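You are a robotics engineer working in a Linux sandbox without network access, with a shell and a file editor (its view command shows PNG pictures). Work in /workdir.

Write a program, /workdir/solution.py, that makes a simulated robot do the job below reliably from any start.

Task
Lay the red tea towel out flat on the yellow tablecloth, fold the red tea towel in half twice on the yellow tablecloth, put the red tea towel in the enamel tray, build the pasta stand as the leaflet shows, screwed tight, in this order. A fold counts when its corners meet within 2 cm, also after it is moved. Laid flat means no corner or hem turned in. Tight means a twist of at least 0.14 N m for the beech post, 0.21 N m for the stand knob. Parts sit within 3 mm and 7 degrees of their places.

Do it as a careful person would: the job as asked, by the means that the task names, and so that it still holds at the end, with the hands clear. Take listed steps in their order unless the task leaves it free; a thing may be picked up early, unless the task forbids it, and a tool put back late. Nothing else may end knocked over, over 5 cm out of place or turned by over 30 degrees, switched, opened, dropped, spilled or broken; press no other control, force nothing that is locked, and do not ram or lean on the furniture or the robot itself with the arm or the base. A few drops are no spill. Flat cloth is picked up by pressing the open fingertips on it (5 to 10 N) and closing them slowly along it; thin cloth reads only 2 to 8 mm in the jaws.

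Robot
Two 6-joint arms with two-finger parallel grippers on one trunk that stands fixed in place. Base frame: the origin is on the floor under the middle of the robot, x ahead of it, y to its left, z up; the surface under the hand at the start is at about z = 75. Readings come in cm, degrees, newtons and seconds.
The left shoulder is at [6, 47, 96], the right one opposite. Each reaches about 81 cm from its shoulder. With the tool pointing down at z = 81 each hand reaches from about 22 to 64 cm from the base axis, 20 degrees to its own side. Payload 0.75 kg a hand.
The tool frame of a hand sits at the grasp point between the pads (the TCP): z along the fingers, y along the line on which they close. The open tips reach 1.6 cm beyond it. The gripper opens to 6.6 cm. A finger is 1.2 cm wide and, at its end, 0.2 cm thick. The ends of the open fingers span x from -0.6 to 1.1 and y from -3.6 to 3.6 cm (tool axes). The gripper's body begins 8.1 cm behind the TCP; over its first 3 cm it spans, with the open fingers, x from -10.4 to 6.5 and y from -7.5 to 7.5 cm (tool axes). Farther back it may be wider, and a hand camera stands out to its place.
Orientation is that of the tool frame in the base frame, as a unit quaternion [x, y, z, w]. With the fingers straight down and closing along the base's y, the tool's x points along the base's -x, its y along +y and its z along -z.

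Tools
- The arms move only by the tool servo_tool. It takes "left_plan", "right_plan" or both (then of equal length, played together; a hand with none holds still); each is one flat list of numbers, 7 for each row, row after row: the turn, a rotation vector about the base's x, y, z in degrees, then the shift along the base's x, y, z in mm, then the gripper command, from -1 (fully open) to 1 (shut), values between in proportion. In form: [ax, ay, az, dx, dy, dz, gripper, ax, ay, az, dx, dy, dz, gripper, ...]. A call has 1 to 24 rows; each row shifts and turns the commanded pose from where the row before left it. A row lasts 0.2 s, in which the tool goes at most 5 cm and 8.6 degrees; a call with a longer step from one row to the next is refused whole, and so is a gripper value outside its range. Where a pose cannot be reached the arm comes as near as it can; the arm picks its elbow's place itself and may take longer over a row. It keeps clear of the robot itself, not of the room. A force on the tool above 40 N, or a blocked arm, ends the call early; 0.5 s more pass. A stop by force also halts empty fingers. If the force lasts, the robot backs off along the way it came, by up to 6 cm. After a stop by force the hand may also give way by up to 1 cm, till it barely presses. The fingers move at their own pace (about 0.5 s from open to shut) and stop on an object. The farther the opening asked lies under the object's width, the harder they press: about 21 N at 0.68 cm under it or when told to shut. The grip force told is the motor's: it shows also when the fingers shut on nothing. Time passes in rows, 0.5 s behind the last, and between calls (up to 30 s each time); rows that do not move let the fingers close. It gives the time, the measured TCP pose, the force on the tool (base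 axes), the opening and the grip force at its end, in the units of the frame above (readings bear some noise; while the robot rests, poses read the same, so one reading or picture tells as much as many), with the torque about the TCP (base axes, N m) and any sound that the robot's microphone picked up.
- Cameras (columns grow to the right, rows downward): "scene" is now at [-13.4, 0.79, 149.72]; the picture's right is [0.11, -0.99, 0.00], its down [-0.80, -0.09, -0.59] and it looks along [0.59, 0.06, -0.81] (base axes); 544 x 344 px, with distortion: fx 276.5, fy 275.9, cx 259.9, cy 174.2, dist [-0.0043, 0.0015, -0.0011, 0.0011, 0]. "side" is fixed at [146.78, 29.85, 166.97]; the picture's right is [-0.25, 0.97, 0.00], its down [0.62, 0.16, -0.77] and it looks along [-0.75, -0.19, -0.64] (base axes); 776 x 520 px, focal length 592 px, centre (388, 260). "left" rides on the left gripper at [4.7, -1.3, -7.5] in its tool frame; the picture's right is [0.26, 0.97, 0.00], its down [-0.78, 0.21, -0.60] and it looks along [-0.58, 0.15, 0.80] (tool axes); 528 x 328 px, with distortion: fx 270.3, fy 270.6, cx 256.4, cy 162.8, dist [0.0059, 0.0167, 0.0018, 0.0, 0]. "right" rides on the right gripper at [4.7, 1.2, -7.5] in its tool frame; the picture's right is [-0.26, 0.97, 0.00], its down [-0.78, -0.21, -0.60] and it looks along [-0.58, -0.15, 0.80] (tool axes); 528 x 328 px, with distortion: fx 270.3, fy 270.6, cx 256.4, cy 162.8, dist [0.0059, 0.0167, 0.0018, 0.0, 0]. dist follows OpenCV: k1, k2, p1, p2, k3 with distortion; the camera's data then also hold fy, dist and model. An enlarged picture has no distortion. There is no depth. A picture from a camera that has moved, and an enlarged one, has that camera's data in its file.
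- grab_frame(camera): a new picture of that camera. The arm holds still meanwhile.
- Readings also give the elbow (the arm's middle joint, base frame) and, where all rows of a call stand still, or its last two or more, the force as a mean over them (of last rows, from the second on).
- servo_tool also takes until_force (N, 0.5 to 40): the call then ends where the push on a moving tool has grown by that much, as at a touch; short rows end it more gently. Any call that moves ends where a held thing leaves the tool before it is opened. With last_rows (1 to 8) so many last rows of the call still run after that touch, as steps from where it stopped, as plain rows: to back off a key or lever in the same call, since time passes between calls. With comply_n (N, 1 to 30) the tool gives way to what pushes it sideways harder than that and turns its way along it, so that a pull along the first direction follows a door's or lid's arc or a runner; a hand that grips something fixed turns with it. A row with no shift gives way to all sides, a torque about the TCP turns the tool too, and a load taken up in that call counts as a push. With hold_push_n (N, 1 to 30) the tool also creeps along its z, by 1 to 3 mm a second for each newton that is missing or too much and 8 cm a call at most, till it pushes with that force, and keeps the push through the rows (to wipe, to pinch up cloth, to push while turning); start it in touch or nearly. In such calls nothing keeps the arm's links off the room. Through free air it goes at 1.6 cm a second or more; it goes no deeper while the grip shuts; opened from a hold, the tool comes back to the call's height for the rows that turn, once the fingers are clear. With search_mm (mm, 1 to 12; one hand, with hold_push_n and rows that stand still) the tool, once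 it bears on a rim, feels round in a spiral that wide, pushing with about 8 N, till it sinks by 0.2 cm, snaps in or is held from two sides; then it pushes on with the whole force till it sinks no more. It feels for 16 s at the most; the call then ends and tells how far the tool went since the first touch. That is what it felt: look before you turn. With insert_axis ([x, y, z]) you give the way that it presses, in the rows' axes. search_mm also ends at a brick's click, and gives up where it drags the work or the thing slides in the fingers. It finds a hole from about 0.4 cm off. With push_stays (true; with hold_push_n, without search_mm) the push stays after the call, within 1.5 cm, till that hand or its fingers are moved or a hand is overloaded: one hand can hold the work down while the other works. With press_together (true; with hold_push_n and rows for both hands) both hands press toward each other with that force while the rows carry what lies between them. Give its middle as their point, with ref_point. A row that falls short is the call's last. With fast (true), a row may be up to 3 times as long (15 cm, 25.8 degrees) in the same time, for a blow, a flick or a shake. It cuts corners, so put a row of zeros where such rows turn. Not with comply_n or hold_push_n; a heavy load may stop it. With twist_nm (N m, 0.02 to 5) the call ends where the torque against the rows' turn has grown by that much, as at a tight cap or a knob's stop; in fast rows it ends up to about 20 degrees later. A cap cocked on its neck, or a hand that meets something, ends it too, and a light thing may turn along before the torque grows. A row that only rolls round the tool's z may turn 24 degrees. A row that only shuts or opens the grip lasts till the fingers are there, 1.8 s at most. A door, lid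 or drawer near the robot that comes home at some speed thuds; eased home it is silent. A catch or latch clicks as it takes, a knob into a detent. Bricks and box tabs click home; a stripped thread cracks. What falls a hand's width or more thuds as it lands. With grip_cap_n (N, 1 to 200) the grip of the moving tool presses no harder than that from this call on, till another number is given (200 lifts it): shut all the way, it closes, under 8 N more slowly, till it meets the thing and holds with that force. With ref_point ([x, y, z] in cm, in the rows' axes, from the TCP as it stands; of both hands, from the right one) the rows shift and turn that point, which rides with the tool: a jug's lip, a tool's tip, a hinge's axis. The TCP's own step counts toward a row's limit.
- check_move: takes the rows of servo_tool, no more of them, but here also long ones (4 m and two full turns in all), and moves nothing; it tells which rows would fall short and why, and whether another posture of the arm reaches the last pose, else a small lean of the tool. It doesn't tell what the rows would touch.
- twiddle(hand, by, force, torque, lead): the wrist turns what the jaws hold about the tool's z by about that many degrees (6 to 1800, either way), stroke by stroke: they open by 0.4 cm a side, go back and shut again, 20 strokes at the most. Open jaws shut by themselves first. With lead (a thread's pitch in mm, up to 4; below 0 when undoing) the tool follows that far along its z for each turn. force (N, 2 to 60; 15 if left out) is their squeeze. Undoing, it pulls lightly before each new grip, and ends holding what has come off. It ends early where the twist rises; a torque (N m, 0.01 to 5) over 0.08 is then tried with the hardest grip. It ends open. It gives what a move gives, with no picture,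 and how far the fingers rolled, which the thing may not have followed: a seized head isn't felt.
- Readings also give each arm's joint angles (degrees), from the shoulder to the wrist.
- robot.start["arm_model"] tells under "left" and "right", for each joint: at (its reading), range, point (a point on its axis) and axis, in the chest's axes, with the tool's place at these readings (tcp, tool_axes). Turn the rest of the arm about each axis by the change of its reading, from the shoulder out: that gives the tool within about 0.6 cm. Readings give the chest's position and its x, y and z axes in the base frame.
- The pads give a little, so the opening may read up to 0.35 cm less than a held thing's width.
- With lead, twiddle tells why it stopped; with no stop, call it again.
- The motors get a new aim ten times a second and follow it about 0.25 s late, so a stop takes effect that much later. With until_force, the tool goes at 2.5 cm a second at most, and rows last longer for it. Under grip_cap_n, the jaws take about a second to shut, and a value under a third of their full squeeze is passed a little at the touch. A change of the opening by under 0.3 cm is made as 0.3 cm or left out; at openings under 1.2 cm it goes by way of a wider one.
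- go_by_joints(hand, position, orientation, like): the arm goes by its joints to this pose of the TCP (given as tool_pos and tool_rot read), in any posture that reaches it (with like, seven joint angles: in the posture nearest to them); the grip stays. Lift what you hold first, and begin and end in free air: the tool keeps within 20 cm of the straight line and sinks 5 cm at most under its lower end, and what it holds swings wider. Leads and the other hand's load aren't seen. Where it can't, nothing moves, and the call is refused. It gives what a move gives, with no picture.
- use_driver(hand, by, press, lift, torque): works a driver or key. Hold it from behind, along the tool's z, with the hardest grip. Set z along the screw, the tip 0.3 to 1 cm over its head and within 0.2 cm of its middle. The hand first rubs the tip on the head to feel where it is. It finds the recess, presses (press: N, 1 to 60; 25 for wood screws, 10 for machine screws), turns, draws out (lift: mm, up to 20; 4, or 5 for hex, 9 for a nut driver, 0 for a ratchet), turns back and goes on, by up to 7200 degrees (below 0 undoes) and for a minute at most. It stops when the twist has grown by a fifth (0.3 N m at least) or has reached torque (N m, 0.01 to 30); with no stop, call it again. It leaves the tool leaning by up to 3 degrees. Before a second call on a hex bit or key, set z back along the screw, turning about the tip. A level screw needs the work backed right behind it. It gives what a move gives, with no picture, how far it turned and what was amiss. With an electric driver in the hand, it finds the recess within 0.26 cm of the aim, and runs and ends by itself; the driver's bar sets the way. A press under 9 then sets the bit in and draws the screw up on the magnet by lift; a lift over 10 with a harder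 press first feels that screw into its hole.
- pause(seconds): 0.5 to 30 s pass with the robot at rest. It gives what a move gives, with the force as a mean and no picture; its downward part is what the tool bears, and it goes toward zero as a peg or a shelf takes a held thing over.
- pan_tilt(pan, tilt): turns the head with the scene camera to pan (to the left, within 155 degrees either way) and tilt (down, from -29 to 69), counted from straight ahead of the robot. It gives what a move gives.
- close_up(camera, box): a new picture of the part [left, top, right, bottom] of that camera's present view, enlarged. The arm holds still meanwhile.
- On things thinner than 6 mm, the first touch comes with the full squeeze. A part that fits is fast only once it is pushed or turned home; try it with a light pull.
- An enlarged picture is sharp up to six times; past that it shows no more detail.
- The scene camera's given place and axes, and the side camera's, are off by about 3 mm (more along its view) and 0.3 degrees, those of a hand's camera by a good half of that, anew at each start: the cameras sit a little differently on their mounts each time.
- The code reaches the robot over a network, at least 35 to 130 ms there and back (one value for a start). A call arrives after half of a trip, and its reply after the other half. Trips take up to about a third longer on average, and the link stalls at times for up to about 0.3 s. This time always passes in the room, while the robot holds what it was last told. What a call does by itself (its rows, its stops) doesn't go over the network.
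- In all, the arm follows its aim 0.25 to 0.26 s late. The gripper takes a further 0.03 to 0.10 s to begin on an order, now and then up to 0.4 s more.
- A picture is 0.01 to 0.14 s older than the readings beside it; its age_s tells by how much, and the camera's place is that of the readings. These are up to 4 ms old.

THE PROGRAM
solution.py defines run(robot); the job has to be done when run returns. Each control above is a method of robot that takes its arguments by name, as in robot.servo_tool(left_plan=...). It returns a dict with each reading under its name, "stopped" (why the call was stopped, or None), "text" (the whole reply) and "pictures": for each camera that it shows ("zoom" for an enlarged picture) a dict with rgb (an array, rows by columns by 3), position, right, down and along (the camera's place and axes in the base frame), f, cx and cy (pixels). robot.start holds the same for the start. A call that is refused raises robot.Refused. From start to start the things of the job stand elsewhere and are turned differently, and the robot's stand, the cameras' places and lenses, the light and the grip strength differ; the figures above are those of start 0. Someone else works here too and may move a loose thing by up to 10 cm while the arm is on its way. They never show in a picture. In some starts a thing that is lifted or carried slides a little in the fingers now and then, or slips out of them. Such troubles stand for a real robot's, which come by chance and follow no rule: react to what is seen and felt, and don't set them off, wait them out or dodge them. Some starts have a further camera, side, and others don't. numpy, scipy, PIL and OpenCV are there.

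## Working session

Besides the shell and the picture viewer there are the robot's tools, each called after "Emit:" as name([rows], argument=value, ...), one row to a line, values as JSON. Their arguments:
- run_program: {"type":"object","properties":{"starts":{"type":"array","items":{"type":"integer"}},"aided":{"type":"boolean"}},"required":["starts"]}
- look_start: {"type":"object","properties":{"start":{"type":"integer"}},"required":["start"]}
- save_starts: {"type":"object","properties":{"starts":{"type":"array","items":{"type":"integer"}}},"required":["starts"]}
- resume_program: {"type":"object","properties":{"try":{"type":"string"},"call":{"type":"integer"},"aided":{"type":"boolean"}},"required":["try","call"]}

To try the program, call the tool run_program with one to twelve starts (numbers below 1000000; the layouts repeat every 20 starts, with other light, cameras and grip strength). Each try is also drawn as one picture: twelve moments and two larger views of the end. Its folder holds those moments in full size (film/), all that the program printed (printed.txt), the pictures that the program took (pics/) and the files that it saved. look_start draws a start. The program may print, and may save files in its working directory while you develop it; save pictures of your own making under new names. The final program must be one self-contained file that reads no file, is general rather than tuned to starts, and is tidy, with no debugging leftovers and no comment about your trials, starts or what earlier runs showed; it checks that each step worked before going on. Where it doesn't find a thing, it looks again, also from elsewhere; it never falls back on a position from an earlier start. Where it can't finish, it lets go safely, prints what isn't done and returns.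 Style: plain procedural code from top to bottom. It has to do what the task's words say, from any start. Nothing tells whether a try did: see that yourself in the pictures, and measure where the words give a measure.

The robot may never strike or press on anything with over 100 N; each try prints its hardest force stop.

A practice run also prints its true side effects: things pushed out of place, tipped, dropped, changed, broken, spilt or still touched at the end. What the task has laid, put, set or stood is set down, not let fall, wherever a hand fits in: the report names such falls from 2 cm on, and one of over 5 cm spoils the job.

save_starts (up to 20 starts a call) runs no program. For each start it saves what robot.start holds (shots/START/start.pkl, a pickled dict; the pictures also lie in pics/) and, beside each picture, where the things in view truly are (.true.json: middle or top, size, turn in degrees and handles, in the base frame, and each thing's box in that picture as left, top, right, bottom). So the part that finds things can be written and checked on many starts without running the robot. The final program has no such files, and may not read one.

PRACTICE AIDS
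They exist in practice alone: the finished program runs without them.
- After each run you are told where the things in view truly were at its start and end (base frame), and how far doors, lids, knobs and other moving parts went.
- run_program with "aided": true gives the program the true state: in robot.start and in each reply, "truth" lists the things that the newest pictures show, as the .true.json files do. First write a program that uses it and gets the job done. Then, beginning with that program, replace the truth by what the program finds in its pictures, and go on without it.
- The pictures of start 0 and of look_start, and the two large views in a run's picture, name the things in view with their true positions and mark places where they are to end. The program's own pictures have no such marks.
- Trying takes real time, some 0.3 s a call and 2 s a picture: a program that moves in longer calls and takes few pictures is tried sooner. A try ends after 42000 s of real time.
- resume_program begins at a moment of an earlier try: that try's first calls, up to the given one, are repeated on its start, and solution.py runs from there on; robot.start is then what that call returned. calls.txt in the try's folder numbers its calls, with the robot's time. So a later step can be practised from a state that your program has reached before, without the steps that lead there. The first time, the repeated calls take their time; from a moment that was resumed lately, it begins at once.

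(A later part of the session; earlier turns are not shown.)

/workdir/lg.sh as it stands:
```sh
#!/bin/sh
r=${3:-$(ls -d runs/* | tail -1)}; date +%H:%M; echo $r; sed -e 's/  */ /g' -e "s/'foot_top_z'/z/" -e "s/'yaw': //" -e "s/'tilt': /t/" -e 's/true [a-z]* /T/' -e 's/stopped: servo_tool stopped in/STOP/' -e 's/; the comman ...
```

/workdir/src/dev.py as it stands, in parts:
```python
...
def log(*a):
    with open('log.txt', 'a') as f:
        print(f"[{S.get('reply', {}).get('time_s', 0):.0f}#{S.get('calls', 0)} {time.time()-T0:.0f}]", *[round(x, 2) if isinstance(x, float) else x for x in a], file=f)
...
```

```bash
cd /workdir && ./lg.sh 'stand \|feed\|roll -\|  down\|true\|^[0-9#]* T\|STOP' 150 | head -120
```

```text
13:04
runs/050_start0
38#17 spot foot [50.53 3.38 75.9] [-0. 0.07 -0.] [-0. -0. -0.] 0.85
46#23 take foot [-0.06 -0.02 -0.07] [0.33 0.12 0.37] [-0.55 0.49 1.55] 0.72
50#24 moved left [41.4 20.1 80.3] t0.07 o0.72 F[5.8 -4.7 -11.9]
54#27 down [-0.13 0.04 0.18] [1.1 -0.8 -2.1]
55#28 down [-0.08 0.01 0.01] [1.6 -0.5 -1.2]
59#31 checkpoint foot
63#33 spot post [55.79 -5.22 77.7] [-0.27 0.52 0.] [-0. -0. 0.61] 0.85
71#40 take post [-0.12 -0.16 0.19] [-0.1 0.28 0.33] [-8.39 -6.72 2.51] 1.84
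80#44 held post [-8.44 -21.38 13.41] by [-0.01 0.01 -0.13] at [7.61 0.01 0.18] axis [-1. -0. 0.] tilt 49.08 0.75
85#47 held post [-8.45 -21.18 13.17] by [0.03 0.1 0.29] at [7.64 0.1 0.47] axis [-1. -0. -0.01] tilt 48.72 0.74
103#61 held post [-0.38 0.68 4.89] by [0.09 -0.16 -0.03] at [0.1 0.01 18.83] axis [0.01 0. -1.] tilt 1.43 0.98
112#71 held post [0.03 0.06 3.4] by [-0.07 0.04 0.03] at [0.03 0.05 18.86] axis [0.01 0. -1.] tilt 0.3 0.99
114#72 down left [42.1 19.5 95.2] t0.28 o2.09 F[1. -0.1 2.1]
114#75 held post [0.04 -0. 2.97] by [0.09 0.03 -0.02] at [0.13 0.08 18.84] axis [0. 0. -1.] tilt 0.29 1.0
116#76 home left [42.1 19.4 95.] t0.30 o2.09 F[-1.9 -0.7 5.4]
122#77 checkpoint post
133#86 roll 320 319.32 [0.04, 0.07, 0.04] [0.1 -0.2 0.9] [41.88 19.86 96.17] [-0.25 -0.33 0.] 2.09
149#96 roll 320 319.42 [0.03, -0.11, 0.03] [-3.5 2.8 0.1] [41.61 20.13 95.91] [-0.38 -0.34 0.] 2.05
163#106 roll 320 319.17 [-0.15, -0.06, 0.01] [-3.4 0.5 4.6] [41.06 20.08 96.21] [-0.49 -0.9 0.] 2.05
178#116 roll 320 318.84 [-0.07, -0.02, 0.09] [-0.3 -0.3 -0.3] [40.29 19.99 96.] [0.06 -0.52 0.] 2.09
191#125 roll 320 205.18 [-0.03, 0.01, -0.26] [1. -0.2 0.2] [39.97 19.9 96.] [-0.12 -0.51 0.] 2.09
200#135 pressed left [39.8 20.2 94.4] t0.20 o2.09 F[2.1 -0.9 10.3]
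209#136 roll 36 35.45 [0.09, 0.23, 0.15] [1. -1.9 11.3] [40.06 19.77 95.42] [1.05 1.24 0.] 2.09
220#146 roll 320 3.61 [0.07, 0.05, -0.21] [0.6 -1.9 1.3] [39.84 20.34 95.99] [-0.36 -0.2 0.] 2.09
230#156 pressed left [39.8 20.2 94.5] t-0.10 o2.05 F[-1.2 1.3 13.]
238#157 roll 36 35.2 [0.09, 0.13, 0.18] [-0.3 -2.2 9.6] [40.09 19.76 95.65] [1.32 1.04 0.] 2.09
250#168 roll 320 8.57 [0.06, 0.09, -0.19] [1.8 -2. 1.9] [39.85 20.23 96.16] [0.09 -0.14 0.] 2.09
259#177 pressed left [39.7 20.3 94.3] t-0.35 o2.05 F[-0.1 0.5 12.]
260#178 roll 36 2.21 [0.09, 0.06, -0.06] [1.4 -1.6 4.1] [39.92 20.1 95.89] [0.94 0.68 0.] 2.05
260#179 checkpoint tight
270#185 spot hub [34.56 5.52 75.9] [-0.38 0.18 -0.] [0. -0. 0.45] 0.94
277#191 take hub [0.02 -0.06 0.04] [0.07 0.18 0.02] [-1.97 3.01 2.12] 5.83
286#196 held hub [0.24 -0.34 26.38] by [-0.08 -0.07 0.02] at [0.1 -0.07 1.98] axis [-0. 0. -1.] tilt 0.54 0.94
295#206 held hub [-0.01 -0.03 24.79] by [-0. -0. -0.03] at [0.09 -0.08 1.95] axis [0. -0. -1.] tilt 0.8 0.92
298#207 down left [39.6 20. 99.] t-0.66 o5.83 F[1.2 -2.2 3.]
298#210 held hub [-0.02 -0.09 23.68] by [0.01 -0.02 -0.01] at [0.11 -0.1 1.95] axis [0.01 0. -1.] tilt 1.01 0.82
302#211 home left [39.6 20. 97.7] t-1.02 o5.83 F[3.8 -1.5 5.1]
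304#214 seated hub [-0.02 -0.01 0.1] 0.92 0.98
304#214 checkpoint hub
308#216 spot washer [49.18 -12.46 76.7] [-0.37 0.28 0.] [0. -0. 0.] 0.94
315#222 take washer [-0.01 0.01 0.09] [-0.03 -0.47 -0.13] [-6.98 -5.75 1.1] 2.45
322#226 down [-0.04 -0.01 0.18] [0.3 -1.2 4.4]
323#227 down [0.02 0.07 0.21] [1.3 1. 8.]
337#233 spot washer [34.9 5.42 75.9] [-0.06 0.01 -0.] [-0. 0. 0.] 0.92
344#239 take washer [-0.16 -0.09 -0.14] [-0.18 -0.61 -0.17] [-3.59 5.55 1.59] 2.41
348#240 AGAIN an arm was stopped on its way
361#248 spot washer [37.17 6. 75.9] [0.53 0.04 -0.8] [0. -0. 0.] 0.83
370#255 take washer [0.08 0.04 0.12] [0.13 0.3 -0.05] [0.93 -0.36 1.3] 2.45
380#260 held washer [0.56 -0.53 27.78] by [0.03 -0.01 0.05] at [0.14 -0.01 1.63] axis [-0. -0. -1.] tilt 1.08 0.88
389#270 held washer [0.02 -0. 26.2] by [0.03 0.01 0.03] at [0.18 -0. 1.66] axis [-0. -0. -1.] tilt 0.87 0.88
392#271 down left [39.7 19.9 100.2] t-0.74 o2.48 F[-2.8 2.1 -0.5]
392#274 held washer [0.02 -0. 25.18] by [0.01 0.02 -0.] at [0.19 0.02 1.66] axis [-0. -0. -1.] tilt 0.82 0.85
394#275 home left [39.6 19.9 99.5] t-0.65 o2.48 F[1.8 -0.7 3.3]
397#278 seated washer [0.01 -0.03 0.01] 0.96 0.92
397#278 checkpoint washer
400#280 spot knob [49.18 -20.4 75.9] [-0.39 0.39 0.] [0. 0. -0.] 0.9
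409#287 take knob [0.08 0.05 0.13] [-0.57 0.03 -0.41] [-3.9 -2.28 1.37] 2.88
415#290 down [-0.26 -0.19 0.06] [1.4 2.1 1.7]
428#296 spot knob [34.67 5.2 75.9] [-0.02 0.05 -0.] [0. -0. -0.] 0.97
435#302 take knob [0.02 0.02 0.06] [0.75 0.2 -0.13] [-0.28 0.76 1.42] 2.81
446#307 held knob [0.15 -0.8 27.7] by [0.09 -0.01 0.06] at [0.28 -0.01 3.06] axis [0. 0. -1.] tilt 0.72 0.65
450#312 held knob [-0.03 0. 26.29] by [-0.01 0.01 0.01] at [0.27 0. 3.06] axis [0. 0. -1.] tilt 0.36 0.63
453#313 down left [39.7 20. 101.9] t-0.68 o2.81 F[7.4 -6.3 4.3]
453#316 held knob [-0.02 0.01 25.45] by [0.02 -0.02 -0.02] at [0.28 -0.01 3.04] axis [0. 0. -1.] tilt 0.74 0.71
459#317 checkpoint knob
470#325 roll 320 319.08 [-0.11, -0.04, 0.04] [-3.8 2.1 -0.5] [39.71 20.25 102.74] [0.33 0.1 0.] 2.84
484#335 roll 320 318.95 [0.22, 0.17, 0.02] [0.2 -1. 8.2] [39.44 20.29 103.08] [0. -0.51 0.] 2.88
500#345 roll 320 319.09 [-0.03, 0.08, 0.04] [-3.1 1.3 -0.2] [38.96 20.36 102.87] [0.11 -0.41 0.] 2.81
514#354 roll 320 319.02 [0.06, 0.0, 0.04] [0.3 -3.5 8.5] [38.23 20.39 102.84] [-0.09 -0.94 0.] 2.81
527#363 roll 320 319.16 [0.0, -0.07, 0.03] [0. 0.2 -0.1] [37.69 20.55 102.63] [-0.57 -0.62 0.] 2.84
541#372 roll 320 318.97 [-0.1, -0.15, 0.01] [-2.8 3.3 -0.5] [37.34 20.71 102.81] [-0.37 -0.32 0.] 2.81
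556#382 roll 320 319.29 [-0.04, 0.08, 0.05] [-0.7 -1.8 7.8] [36.98 20.84 102.93] [-0.1 -0.18 0.] 2.84
568#391 roll 320 95.78 [0.09, 0.12, -0.13] [1. -1.2 3.] [36.73 21.01 102.79] [-0.29 -0.46 0.] 2.81
577#400 pressed left [36.2 21.1 101.4] t0.02 o2.81 F[1.3 0.3 12.1]
584#401 roll 36 21.07 [0.02, -0.15, 0.01] [-0.1 0. 6.2] [36.5 20.86 102.86] [0.32 0.44 0.] 2.81
584#402 checkpoint screwed
598#413 spot rod 6 [36.04 -2.01 77.1] [-0.51 0.25 0.] [-0. 0. 0.49] 0.9
604#418 take rod 6 [0.07 -0.02 0.09] [0.14 0.22 0.12] [-1.84 -5.34 2.09] 0.86
610#420 held rod 6 [-3.51 -13.56 22.82] by [-0.07 0.01 0.06] at [-2.4 0.01 3.26] axis [-0.73 -0. 0.68] tilt 91.41 0.92
611#423 held rod 6 [-3.28 -11.94 22.97] by [0.09 0.05 0.] at [-2.31 0.06 3.26] axis [-0.73 -0. 0.68] tilt 90.06 0.89
626#438 see_rods [1. -0. -0. -0. -0. -1. -0. -0.38] [0.25 -0.3 0.75 -0.6 -0.4 1.2 -0.6 1.15]
626#438 rods -105:1.71/92
636#446 see_rods [0.72 -0. -0. -0. -0. -1. -0. -0.23] [-0.05 -0.3 0.65 -0.6 -0.2 1.25 -0.6 -0.6]
636#446 rods -104:1.64/92
636#446 checkpoint rod0
642#453 see_rods [1. -1. -0. -0. -0. -1. -0. -0.46] [0.3 -0.2 0.8 -0.6 1.3 1.25 -0.6 1.25]
646#455 lifted left [36.3 21. 101.5] t0.12 o2.81 F[-2.7 1.9 -13.3]
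648#456 roll 98.01 97.64 [-0.03, -0.15, -0.01] [-2.3 2. -12.] [36.19 21.27 103.36] [-0.82 -0.6 0.] 2.81
651#458 lowered left [35.7 21.1 101.] t0.55 o2.81 F[0.9 -1.6 11.9]
658#466 see_rods [1. 0.15 -1. -0. -1. -0. -0. -1.] [0.2 -0.3 0.9 1.45 0.7 -0.6 0.65 0.3]
664#468 spot rod 3 [36.11 -5.9 77.1] [-0.38 0.18 0.] [-0. 0. 0.59] 0.9
671#473 take rod 3 [-0. 0.1 0.04] [-0.54 0.11 -0.4] [-1.74 -5.11 2.08] 0.86
675#475 held rod 3 [-5.68 -13.01 22.54] by [0.01 -0.04 0.12] at [-2.25 -0.04 3.36] axis [-0.72 -0. 0.69] tilt 91.87 0.77
677#478 held rod 3 [-5.07 -11.25 23.12] by [0.21 0.16 -0.11] at [-2.04 0.12 3.25] axis [-0.73 0. 0.68] tilt 89.34 0.84
691#492 see_rods [1. 0. 1. -0. -0. -0. -0. -1.] [0.2 -0.3 0.2 -0.35 1.55 -0.6 0.75 0.35]
691#492 rods 158:1.55/92 -114:1.65/92
691#492 checkpoint rod2
699#500 see_rods [1. 0.08 1. -0. -0. -0. -0. -1.] [0.2 -0.3 0.2 0.1 1.4 -0.6 0.35 0.3]
703#502 lifted left [35.4 21.5 101.6] t0.13 o2.81 F[-1.8 1.2 -13.7]
705#503 roll 89.6 89.0 [-0.09, -0.19, -0.03] [-3.5 2.3 -12.7] [35.27 21.75 103.66] [-0.61 -0.37 0.] 2.81
707#505 lowered left [34.5 21.5 101.2] t0.43 o2.81 F[-0.1 -0.6 12.9]
715#514 see_rods [0.34 -1. 1. -0.31 -1. -1. -0. -0.] [0.05 -0.6 1.65 -0.6 0.85 0.15 1.6 -0.6]
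721#516 spot rod 1 [36.12 -9.74 77.1] [-0.36 0.15 0.] [-0. 0. 0.6] 0.9
728#522 take rod 1 [0.01 0.05 0.03] [-0.31 0.11 -0.03] [-0.82 -2.65 2.5] 0.86
733#524 held rod 1 [-5.61 -13.27 22.23] by [-0.08 0. 0.07] at [-2.35 0. 3.33] axis [-0.73 -0. 0.68] tilt 92.09 0.89
734#527 held rod 1 [-4.68 -11.23 23.16] by [0.15 0.07 -0.04] at [-2.2 0.08 3.29] axis [-0.73 0. 0.68] tilt 89.57 0.84
749#541 see_rods [0.63 -1. 1. -0.46 1. -1. -0. -0.] [0.05 -0.6 1.65 -0.55 0.15 0.1 1.6 -0.6]
749#541 rods 69:1.66/92 158:1.58/92 -113:1.64/92
749#541 checkpoint rod4
755#548 see_rods [0.24 -1. 1. -0.31 1. -1. -0. -0.] [0.1 -0.6 1.6 -0.6 0.15 0.25 1.6 -0.6]
759#550 lifted left [34.2 21.9 101.6] t0.41 o2.81 F[-2. 1.4 -13.]
761#551 roll 90.85 90.5 [-0.1, -0.13, 0.07] [-2.4 0.7 -11.3] [34.01 22.17 103.61] [-0.49 -0.65 0.] 2.81
764#553 lowered left [33.5 21.7 101.2] t0.21 o2.81 F[-0.2 0.8 12.7]
771#561 see_rods [1. -0. 0.4 -1. 1. 0.23 -0. -0.] [0.05 -0.6 -0.15 -0.25 0.2 -0.45 -0.5 0.05]
776#563 spot rod 0 [36.13 -13.52 77.1] [-0.35 0.19 0.] [-0. 0. 0.59] 0.92
782#567 take rod 0 [-0.05 0.06 -0.08] [-0.06 0.1 -0.48] [-2.29 -5.59 2.83] 0.86
786#569 held rod 0 [-5.15 -13.33 22.4] by [-0.03 -0.02 0.24] at [-2.24 -0.02 3.61] axis [-0.72 -0. 0.69] tilt 91.89 0.72
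788#572 held rod 0 [-4.68 -11.29 23.06] by [0.05 0.09 -0.1] at [-2.18 0.07 3.51] axis [-0.73 0. 0.68] tilt 89.48 0.76
```

View /workdir/runs/050_start0/film.png

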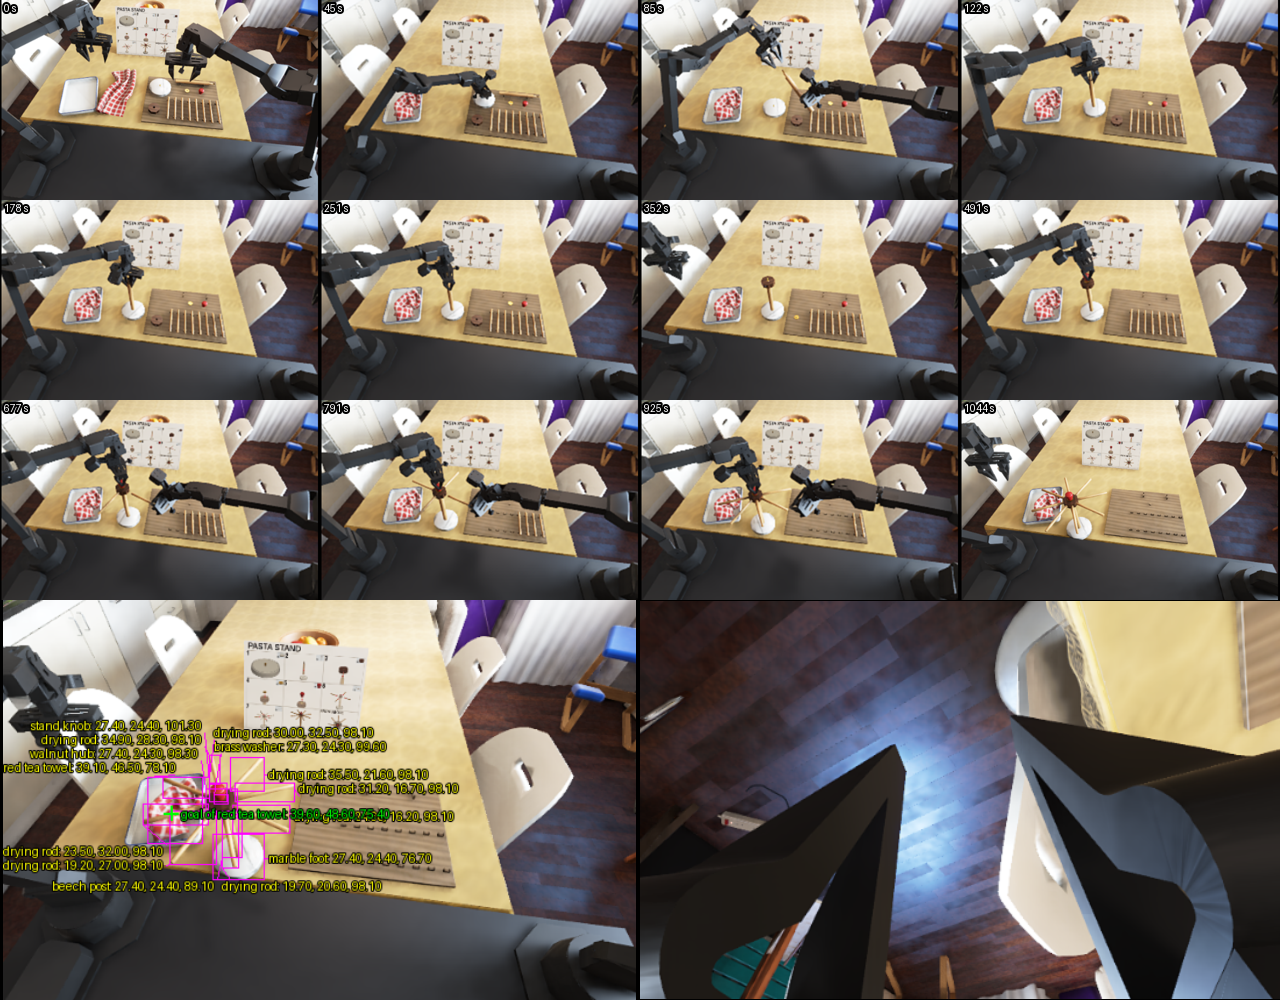

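```bash
cd /workdir && ./lg.sh 'stand \|feed\|roll -\|  down\|true\|^[0-9#]* T\|STOP\|spot\|take\|held' 150 | awk -F'#' '$1>788' | head -50; echo; ./lg.sh zzz 170 | awk -F'#' '$1>=122 && $1<=180' | head -40;  ./lg.sh zzz 170 | awk -F'#' '$1>=344 && $1<=349'
```

```text
runs/050_start0
803#586 see_rods [1. -0. 0.3 -1. 1. 0.15 1. -0.] [0. -0.6 -0.1 -0.3 0.3 -0.45 0.1 0.]
803#586 rods -20:1.69/92 69:1.62/92 158:1.58/92 -112:1.68/92
803#586 checkpoint rod6
811#594 see_rods [1. -0. 0.36 -1. 1. 0.15 1. -0.] [0.05 -0.6 -0.6 -0.15 0.25 -0.45 0.15 0.]
815#596 lifted left [33. 22.3 101.7] t0.24 o2.81 F[-1.6 1.7 -12.3]
817#597 roll 45.18 44.82 [0.04, -0.11, 0.03] [-0.5 -0.4 -11.2] [32.82 22.59 103.29] [-0.45 -0.59 0.] 2.81
819#599 lowered left [32.8 22.2 101.] t0.70 o2.81 F[0.7 0.5 9.1]
828#608 see_rods [1. -1. -0. -1. 1. -1. 0.85 -0.] [0.15 0.3 -0.6 -0.45 0.15 -0.6 0.2 -0.55]
860#634 see_rods [1. -0. -0. -1. 1. -1. 0.62 1.] [0.15 -0.6 -0.6 -0.45 0.15 -0.6 0.2 0.15]
860#634 rods -65:1.70/92 25:1.61/92 113:1.60/92 -156:1.65/92 -111:1.66/92
860#634 checkpoint rod7
866#641 see_rods [1. -0. -0. -1. 1. -1. 0.92 1.] [0.1 -0.6 -0.6 -0.6 0.15 -0.5 0.2 0.25]
870#643 lifted left [31.8 22.9 101.6] t0.03 o2.88 F[-0.1 1.4 -12.8]
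872#644 roll 89.63 89.47 [-0.07, -0.05, 0.0] [-1.1 1.8 -11.7] [31.74 23.09 103.48] [-0.46 -0.13 0.] 2.88
875#646 lowered left [31.1 23. 101.1] t0.39 o2.88 F[0.3 -0.3 11.7]
883#655 see_rods [0.46 -0. 1. -0. -0. -0.87 1. 1.] [-0.05 -0.6 0.15 0.3 -0.6 -0.6 0.05 0.05]
917#683 see_rods [0.46 1. 1. -0. -0. -0.87 1. 1.] [0.5 0.15 0.2 -0.2 -0.6 -0.6 0.1 0.]
917#683 rods -154:1.66/92 -65:1.70/92 25:1.61/92 115:1.61/92 160:1.56/92 -111:1.66/92
917#683 checkpoint rod1
925#691 see_rods [0.69 0.96 1. -0. -0. -0.74 1. 1.] [0.05 0.2 0.15 0. -0.6 -0.6 0.1 0.25]
929#693 lifted left [30.6 23.5 101.5] t0.24 o2.88 F[-1.5 1. -14.]
931#694 roll 89.32 88.56 [-0.11, -0.16, 0.01] [-2.3 1.4 -12.3] [30.38 23.73 103.33] [-0.55 -0.81 0.] 2.88
934#696 lowered left [29.7 23.5 101.] t0.76 o2.88 F[0.2 -1.7 10.]
941#704 see_rods [1. 1. 1. -0. 1. -0. -0. 1.] [0.05 0.2 0.2 -0.55 0.2 1.5 -0.6 -0.6]
972#730 see_rods [1. 1. 1. 1. 1. -0. -0. 1.] [0.3 0.2 0.2 0.1 0.1 1.65 -0.6 -0.6]
972#730 rods 116:1.61/92 -155:1.57/92 -66:1.56/92 25:1.70/92 70:1.69/92 161:1.63/92 -110:1.60/92
972#730 checkpoint rod3
980#738 see_rods [1. 1. 1. 1. 1. -0. -0. 1.] [0.05 0.2 0.25 0.25 0.05 1.65 -0.6 -0.6]
985#740 lifted left [29. 24. 101.5] t-0.02 o2.88 F[0.3 0.8 -13.8]
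987#741 roll 88.25 87.77 [0.1, 0.03, 0.03] [3.5 -2.6 -9.2] [28.81 24.28 103.29] [-0.92 -0.57 0.] 2.88
989#743 lowered left [28.2 23.9 101.1] t1.31 o2.88 F[0. -0.7 8.8]
999#754 see_rods [-0. 1. 1. 1. 1. -0. 1. 1.] [-0.6 -0.6 0.1 0.2 0.3 1.35 0.15 0.]
1033#781 see_rods [-0. 1. 1. 1. 1. 1. 1. 1.] [-0.6 -0.6 0.1 0.25 0.2 0.2 -0.2 0.]
1033#781 rods 28:1.61/92 116:1.61/92 -154:1.66/92 -63:1.66/92 -18:1.66/92 72:1.57/92 162:1.66/92 -108:1.66/92
1033#781 checkpoint rod5
1044#786 see_rods [1. 1. 1. 1. 1. 1. 1. 1.] [0.05 0.05 0.1 0.25 0.2 0.2 0.2 0.05]
1044#786 rods 28:1.70/92 117:1.57/92 -154:1.66/92 -63:1.70/92 -18:1.66/92 72:1.60/92 162:1.57/92 -109:1.63/92

13:07
122#77 checkpoint post
125#80 stand None [-0.01 -0.01 0.16] -0.0 0.13 0.93
125#81 stand left [0.07 0.03 -0.06] -0.0 0.34 0.84
133#86 roll 320 319.32 [0.04, 0.07, 0.04] [0.1 -0.2 0.9] [41.88 19.86 96.17] [-0.25 -0.33 0.] 2.09
133#87 Tpost [42. 19.85 89.5] {165.0, t1, z: [77.7, 101.4]}
133#87 Tfoot [41.9 19.95 76.8] {-87.0, t1, z: [75.0, 78.6]}
139#90 stand None [-0.4 0.21 0.15] -0.0 0.13 0.89
139#91 stand left [0.09 0.01 -0.04] -0.01 0.31 0.82
149#96 roll 320 319.42 [0.03, -0.11, 0.03] [-3.5 2.8 0.1] [41.61 20.13 95.91] [-0.38 -0.34 0.] 2.05
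149#97 Tpost [41.7 20.15 89.4] {-153.0, t0, z: [77.5, 101.3]}
149#97 Tfoot [41.7 20.15 76.7] {-111.0, t0, z: [75.0, 78.5]}
155#100 stand None [-0.32 0.21 0.16] -0.01 0.15 0.95
155#101 stand left [0.04 0.05 0.27] -0.0 0.62 0.95
163#106 roll 320 319.17 [-0.15, -0.06, 0.01] [-3.4 0.5 4.6] [41.06 20.08 96.21] [-0.49 -0.9 0.] 2.05
163#107 Tpost [41.2 20.05 89.4] {-115.0, t1, z: [77.5, 101.2]}
163#107 Tfoot [41. 20.15 76.8] {-118.0, t1, z: [75.0, 78.7]}
169#110 stand None [-0.75 -0.1 0.15] -0.0 0.11 0.95
169#111 stand left [0.04 0.05 0.18] -0.0 0.51 0.97
178#116 roll 320 318.84 [-0.07, -0.02, 0.09] [-0.3 -0.3 -0.3] [40.29 19.99 96.] [0.06 -0.52 0.] 2.09
178#117 Tpost [40.5 19.95 89.2] {-74.0, t1, z: [77.4, 101.1]}
178#117 Tfoot [40.3 19.85 76.8] {-127.0, t1, z: [75.0, 78.6]}
344#239 take washer [-0.16 -0.09 -0.14] [-0.18 -0.61 -0.17] [-3.59 5.55 1.59] 2.41
348#240 STOP row 15 (left hand): the held thing left the tool
348#240 AGAIN an arm was stopped on its way
```

```bash
cd /workdir && ./lg.sh 'stand ' 170 | awk -F'#' '($1>=178 && $1<=260) || ($1>=556 && $1<=590)' | cut -c1-150; ./lg.sh 'stand ' 170 | awk -F'#' '($1>=470 && $1<=556)' | grep Tfoot; python3 - <<'E'
import re
t=[l for l in open('/workdir/runs/050_start0/log.txt') if 'checkpoint' in l]
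print(' '.join(l.strip().replace(' checkpoint ',':') for l in t))
E
```

```text
178#116 roll 320 318.84 [-0.07, -0.02, 0.09] [-0.3 -0.3 -0.3] [40.29 19.99 96.] [0.06 -0.52 0.] 2.09
178#117 Tpost [40.5 19.95 89.2] {-74.0, t1, z: [77.4, 101.1]}
178#117 Tfoot [40.3 19.85 76.8] {-127.0, t1, z: [75.0, 78.6]}
191#125 STOP row 11 (left hand): the torque grew by the amount asked
191#125 roll 320 205.18 [-0.03, 0.01, -0.26] [1. -0.2 0.2] [39.97 19.9 96.] [-0.12 -0.51 0.] 2.09
191#126 Tpost [40. 20.05 89.1] {80.0, t0, z: [77.2, 100.9]}
191#126 Tfoot [40. 20.05 76.7] {-132.0, t0, z: [75.0, 78.4]}
200#135 pressed left [39.8 20.2 94.4] t0.20 o2.09 F[2.1 -0.9 10.3]
209#136 roll 36 35.45 [0.09, 0.23, 0.15] [1. -1.9 11.3] [40.06 19.77 95.42] [1.05 1.24 0.] 2.09
209#137 Tfoot [40. 20.05 76.7] {-132.0, t0, z: [75.0, 78.4]}
209#137 Tpost [40. 20.05 89.1] {79.0, t0, z: [77.2, 100.9]}
209#137 Tknob [49.2 -20.35 77.4] {-90.0, t0, z: [75.9, 79.0]}
220#146 STOP row 2 (left hand): the torque grew by the amount asked
220#146 roll 320 3.61 [0.07, 0.05, -0.21] [0.6 -1.9 1.3] [39.84 20.34 95.99] [-0.36 -0.2 0.] 2.09
220#147 Tpost [40. 20.15 89.1] {74.0, t0, z: [77.2, 100.9]}
220#147 Tfoot [40. 20.05 76.7] {-132.0, t0, z: [75.0, 78.4]}
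230#156 pressed left [39.8 20.2 94.5] t-0.10 o2.05 F[-1.2 1.3 13.]
238#157 roll 36 35.2 [0.09, 0.13, 0.18] [-0.3 -2.2 9.6] [40.09 19.76 95.65] [1.32 1.04 0.] 2.09
238#158 Tfoot [40. 20.15 76.7] {-132.0, t0, z: [75.0, 78.4]}
238#158 Tpost [40. 20.15 89.1] {73.0, t0, z: [77.2, 100.9]}
238#158 Tknob [49.2 -20.35 77.4] {-90.0, t0, z: [75.9, 79.0]}
250#168 STOP row 3 (left hand): the torque grew by the amount asked
250#168 roll 320 8.57 [0.06, 0.09, -0.19] [1.8 -2. 1.9] [39.85 20.23 96.16] [0.09 -0.14 0.] 2.09
250#169 Tpost [40. 20.15 89.1] {71.0, t0, z: [77.2, 100.9]}
250#169 Tfoot [40. 20.15 76.7] {-135.0, t0, z: [75.0, 78.4]}
259#177 pressed left [39.7 20.3 94.3] t-0.35 o2.05 F[-0.1 0.5 12.]
260#178 STOP row 3 (left hand): the torque grew by the amount asked
260#178 roll 36 2.21 [0.09, 0.06, -0.06] [1.4 -1.6 4.1] [39.92 20.1 95.89] [0.94 0.68 0.] 2.05
260#179 Tfoot [40. 20.15 76.7] {-135.0, t0, z: [75.0, 78.4]}
260#179 Tpost [40. 20.15 89.1] {70.0, t0, z: [77.2, 100.9]}
260#179 Tknob [49.2 -20.35 77.4] {-90.0, t0, z: [75.9, 79.0]}
260#179 checkpoint tight
556#382 roll 320 319.29 [-0.04, 0.08, 0.05] [-0.7 -1.8 7.8] [36.98 20.84 102.93] [-0.1 -0.18 0.] 2.84
556#383 Tknob [37.2 20.75 101.4] {-84.0, t1, z: [99.9, 103.0]}
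556#383 Tfoot [37. 20.95 76.8] {173.0, t1, z: [75.0, 78.6]}
568#391 STOP row 5 (left hand): the torque grew by the amount asked
568#391 roll 320 95.78 [0.09, 0.12, -0.13] [1. -1.2 3.] [36.73 21.01 102.79] [-0.29 -0.46 0.] 2.81
568#392 Tknob [36.6 20.85 101.4] {-174.0, t0, z: [99.8, 102.9]}
568#392 Tfoot [36.6 20.85 76.7] {168.0, t0, z: [75.0, 78.4]}
577#400 pressed left [36.2 21.1 101.4] t0.02 o2.81 F[1.3 0.3 12.1]
584#401 STOP row 16 (left hand): the torque grew by the amount asked
584#401 roll 36 21.07 [0.02, -0.15, 0.01] [-0.1 0. 6.2] [36.5 20.86 102.86] [0.32 0.44 0.] 2.81
584#402 Tfoot [36.6 20.85 76.7] {168.0, t0, z: [75.0, 78.4]}
584#402 Tpost [36.6 20.85 89.1] {13.0, t0, z: [77.2, 100.9]}
584#402 Tknob [36.6 20.85 101.4] {170.0, t0, z: [99.8, 102.9]}
584#402 checkpoint screwed
470#326 Tfoot [39.9 20.25 76.7] {-138.0, t0, z: [75.0, 78.4]}
484#336 Tfoot [39.4 20.35 76.7] {-143.0, t0, z: [75.0, 78.5]}
500#346 Tfoot [38.8 20.55 76.8] {-151.0, t1, z: [74.9, 78.7]}
514#355 Tfoot [38. 20.45 76.9] {-162.0, t1, z: [74.9, 78.8]}
527#364 Tfoot [37.7 20.65 76.7] {-176.0, t0, z: [75.0, 78.5]}
541#373 Tfoot [37.4 20.85 76.8] {179.0, t1, z: [75.0, 78.5]}
556#383 Tfoot [37. 20.95 76.8] {173.0, t1, z: [75.0, 78.6]}
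[59#31 176]:foot [122#77 308]:post [260#179 562]:tight [304#214 654]:hub [397#278 836]:washer [459#317 939]:knob [584#402 1179]:screwed [636#446 1332]:rod0 [691#492 1496]:rod2 [749#541 1680]:rod4 [803#586 1862]:rod6 [860#634 2038]:rod7 [917#683 2261]:rod1 [972#730 2477]:rod3 [1033#781 2683]:rod5
```

```bash
cd /workdir
sed -n '493,542p' runs/050_start0/calls.txt | cut -c1-100 | awk '{printf "%s | ", $0} END {print ""}' | cut -c1-2600; ./lg.sh zzz 120 | awk -F'#' '($1>=734 && $1<=750)' | grep feed; sed -n '320,336p' runs/050_start0/calls.txt | cut -c1-100| awk '{printf "%s | ", $0} END {print ""}'; grep -c AGAIN runs/050_start0/log.txt; grep "feed" runs/050_start0/log.txt | wc -l
```

```text
493 694.3 s servo_tool | 494 695.1 s go_by_joints | 495 695.2 s close_up | 496 695.6 s close_up | 497 697.0 s servo_tool | 498 697.8 s servo_tool | 499 699.0 s servo_tool | 500 699.1 s close_up | 501 701.6 s servo_tool | 502 702.8 s servo_tool | 503 704.6 s servo_tool | 504 706.2 s servo_tool | 505 707.0 s servo_tool | 506 708.2 s servo_tool | 507 710.2 s go_by_joints | 508 710.3 s close_up | 509 710.6 s close_up | 510 712.1 s servo_tool | 511 713.2 s servo_tool | 512 714.0 s servo_tool | 513 715.2 s servo_tool | 514 715.3 s close_up | 515 721.1 s servo_tool | 516 721.2 s close_up | 517 722.7 s servo_tool | 518 723.8 s servo_tool | 519 725.2 s servo_tool | 520 726.2 s servo_tool | 521 727.2 s servo_tool | 522 728.4 s servo_tool | 523 732.8 s servo_tool | 524 732.9 s close_up | 525 734.5 s servo_tool | 526 734.6 s close_up | 527 734.9 s close_up | 528 736.3 s servo_tool | 529 737.1 s servo_tool | 530 737.9 s servo_tool | 531 738.7 s servo_tool | 532 739.5 s servo_tool | 533 740.3 s servo_tool | 534 741.2 s servo_tool | 535 742.0 s servo_tool | 536 742.8 s servo_tool | 537 743.6 s servo_tool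 | 538 745.6 s servo_tool | 539 746.8 s servo_tool | 540 748.7 s servo_tool | 541 748.7 s close_up | 542 751.5 s servo_tool | 
734#527 feed -1.96 0.13 -0.08 0.56 -8.06 0.0
736#528 feed -1.66 -0.14 -0.0 0.74 -8.6 0.0
737#529 feed -1.32 -0.06 0.04 0.62 -8.04 0.0
738#530 feed -0.97 0.09 0.06 0.61 -7.95 0.01
739#531 feed -0.64 0.07 0.03 0.6 -8.3 0.01
740#532 feed -0.26 -0.09 -0.06 0.61 -7.71 0.01
740#533 feed 0.19 -0.03 -0.03 0.66 -9.02 0.01
741#534 feed 0.51 0.0 -0.01 0.68 -8.41 0.01
742#535 feed 1.13 0.01 -0.06 0.68 -8.65 0.01
743#536 feed 1.56 0.01 -0.08 0.69 -9.51 0.01
744#537 feed 1.75 -0.03 -0.1 0.51 -14.84 0.14
320 462.6 s close_up | 321 462.9 s close_up | 322 464.3 s servo_tool | 323 465.1 s servo_tool | 324 466.3 s servo_tool | 325 470.1 s servo_tool | 326 470.2 s close_up | 327 471.4 s servo_tool | 328 476.3 s go_by_joints | 329 476.4 s close_up | 330 476.7 s close_up | 331 478.0 s servo_tool | 332 479.0 s servo_tool | 333 479.8 s servo_tool | 334 481.0 s servo_tool | 335 484.4 s servo_tool | 336 484.5 s close_up | 
1
93
```

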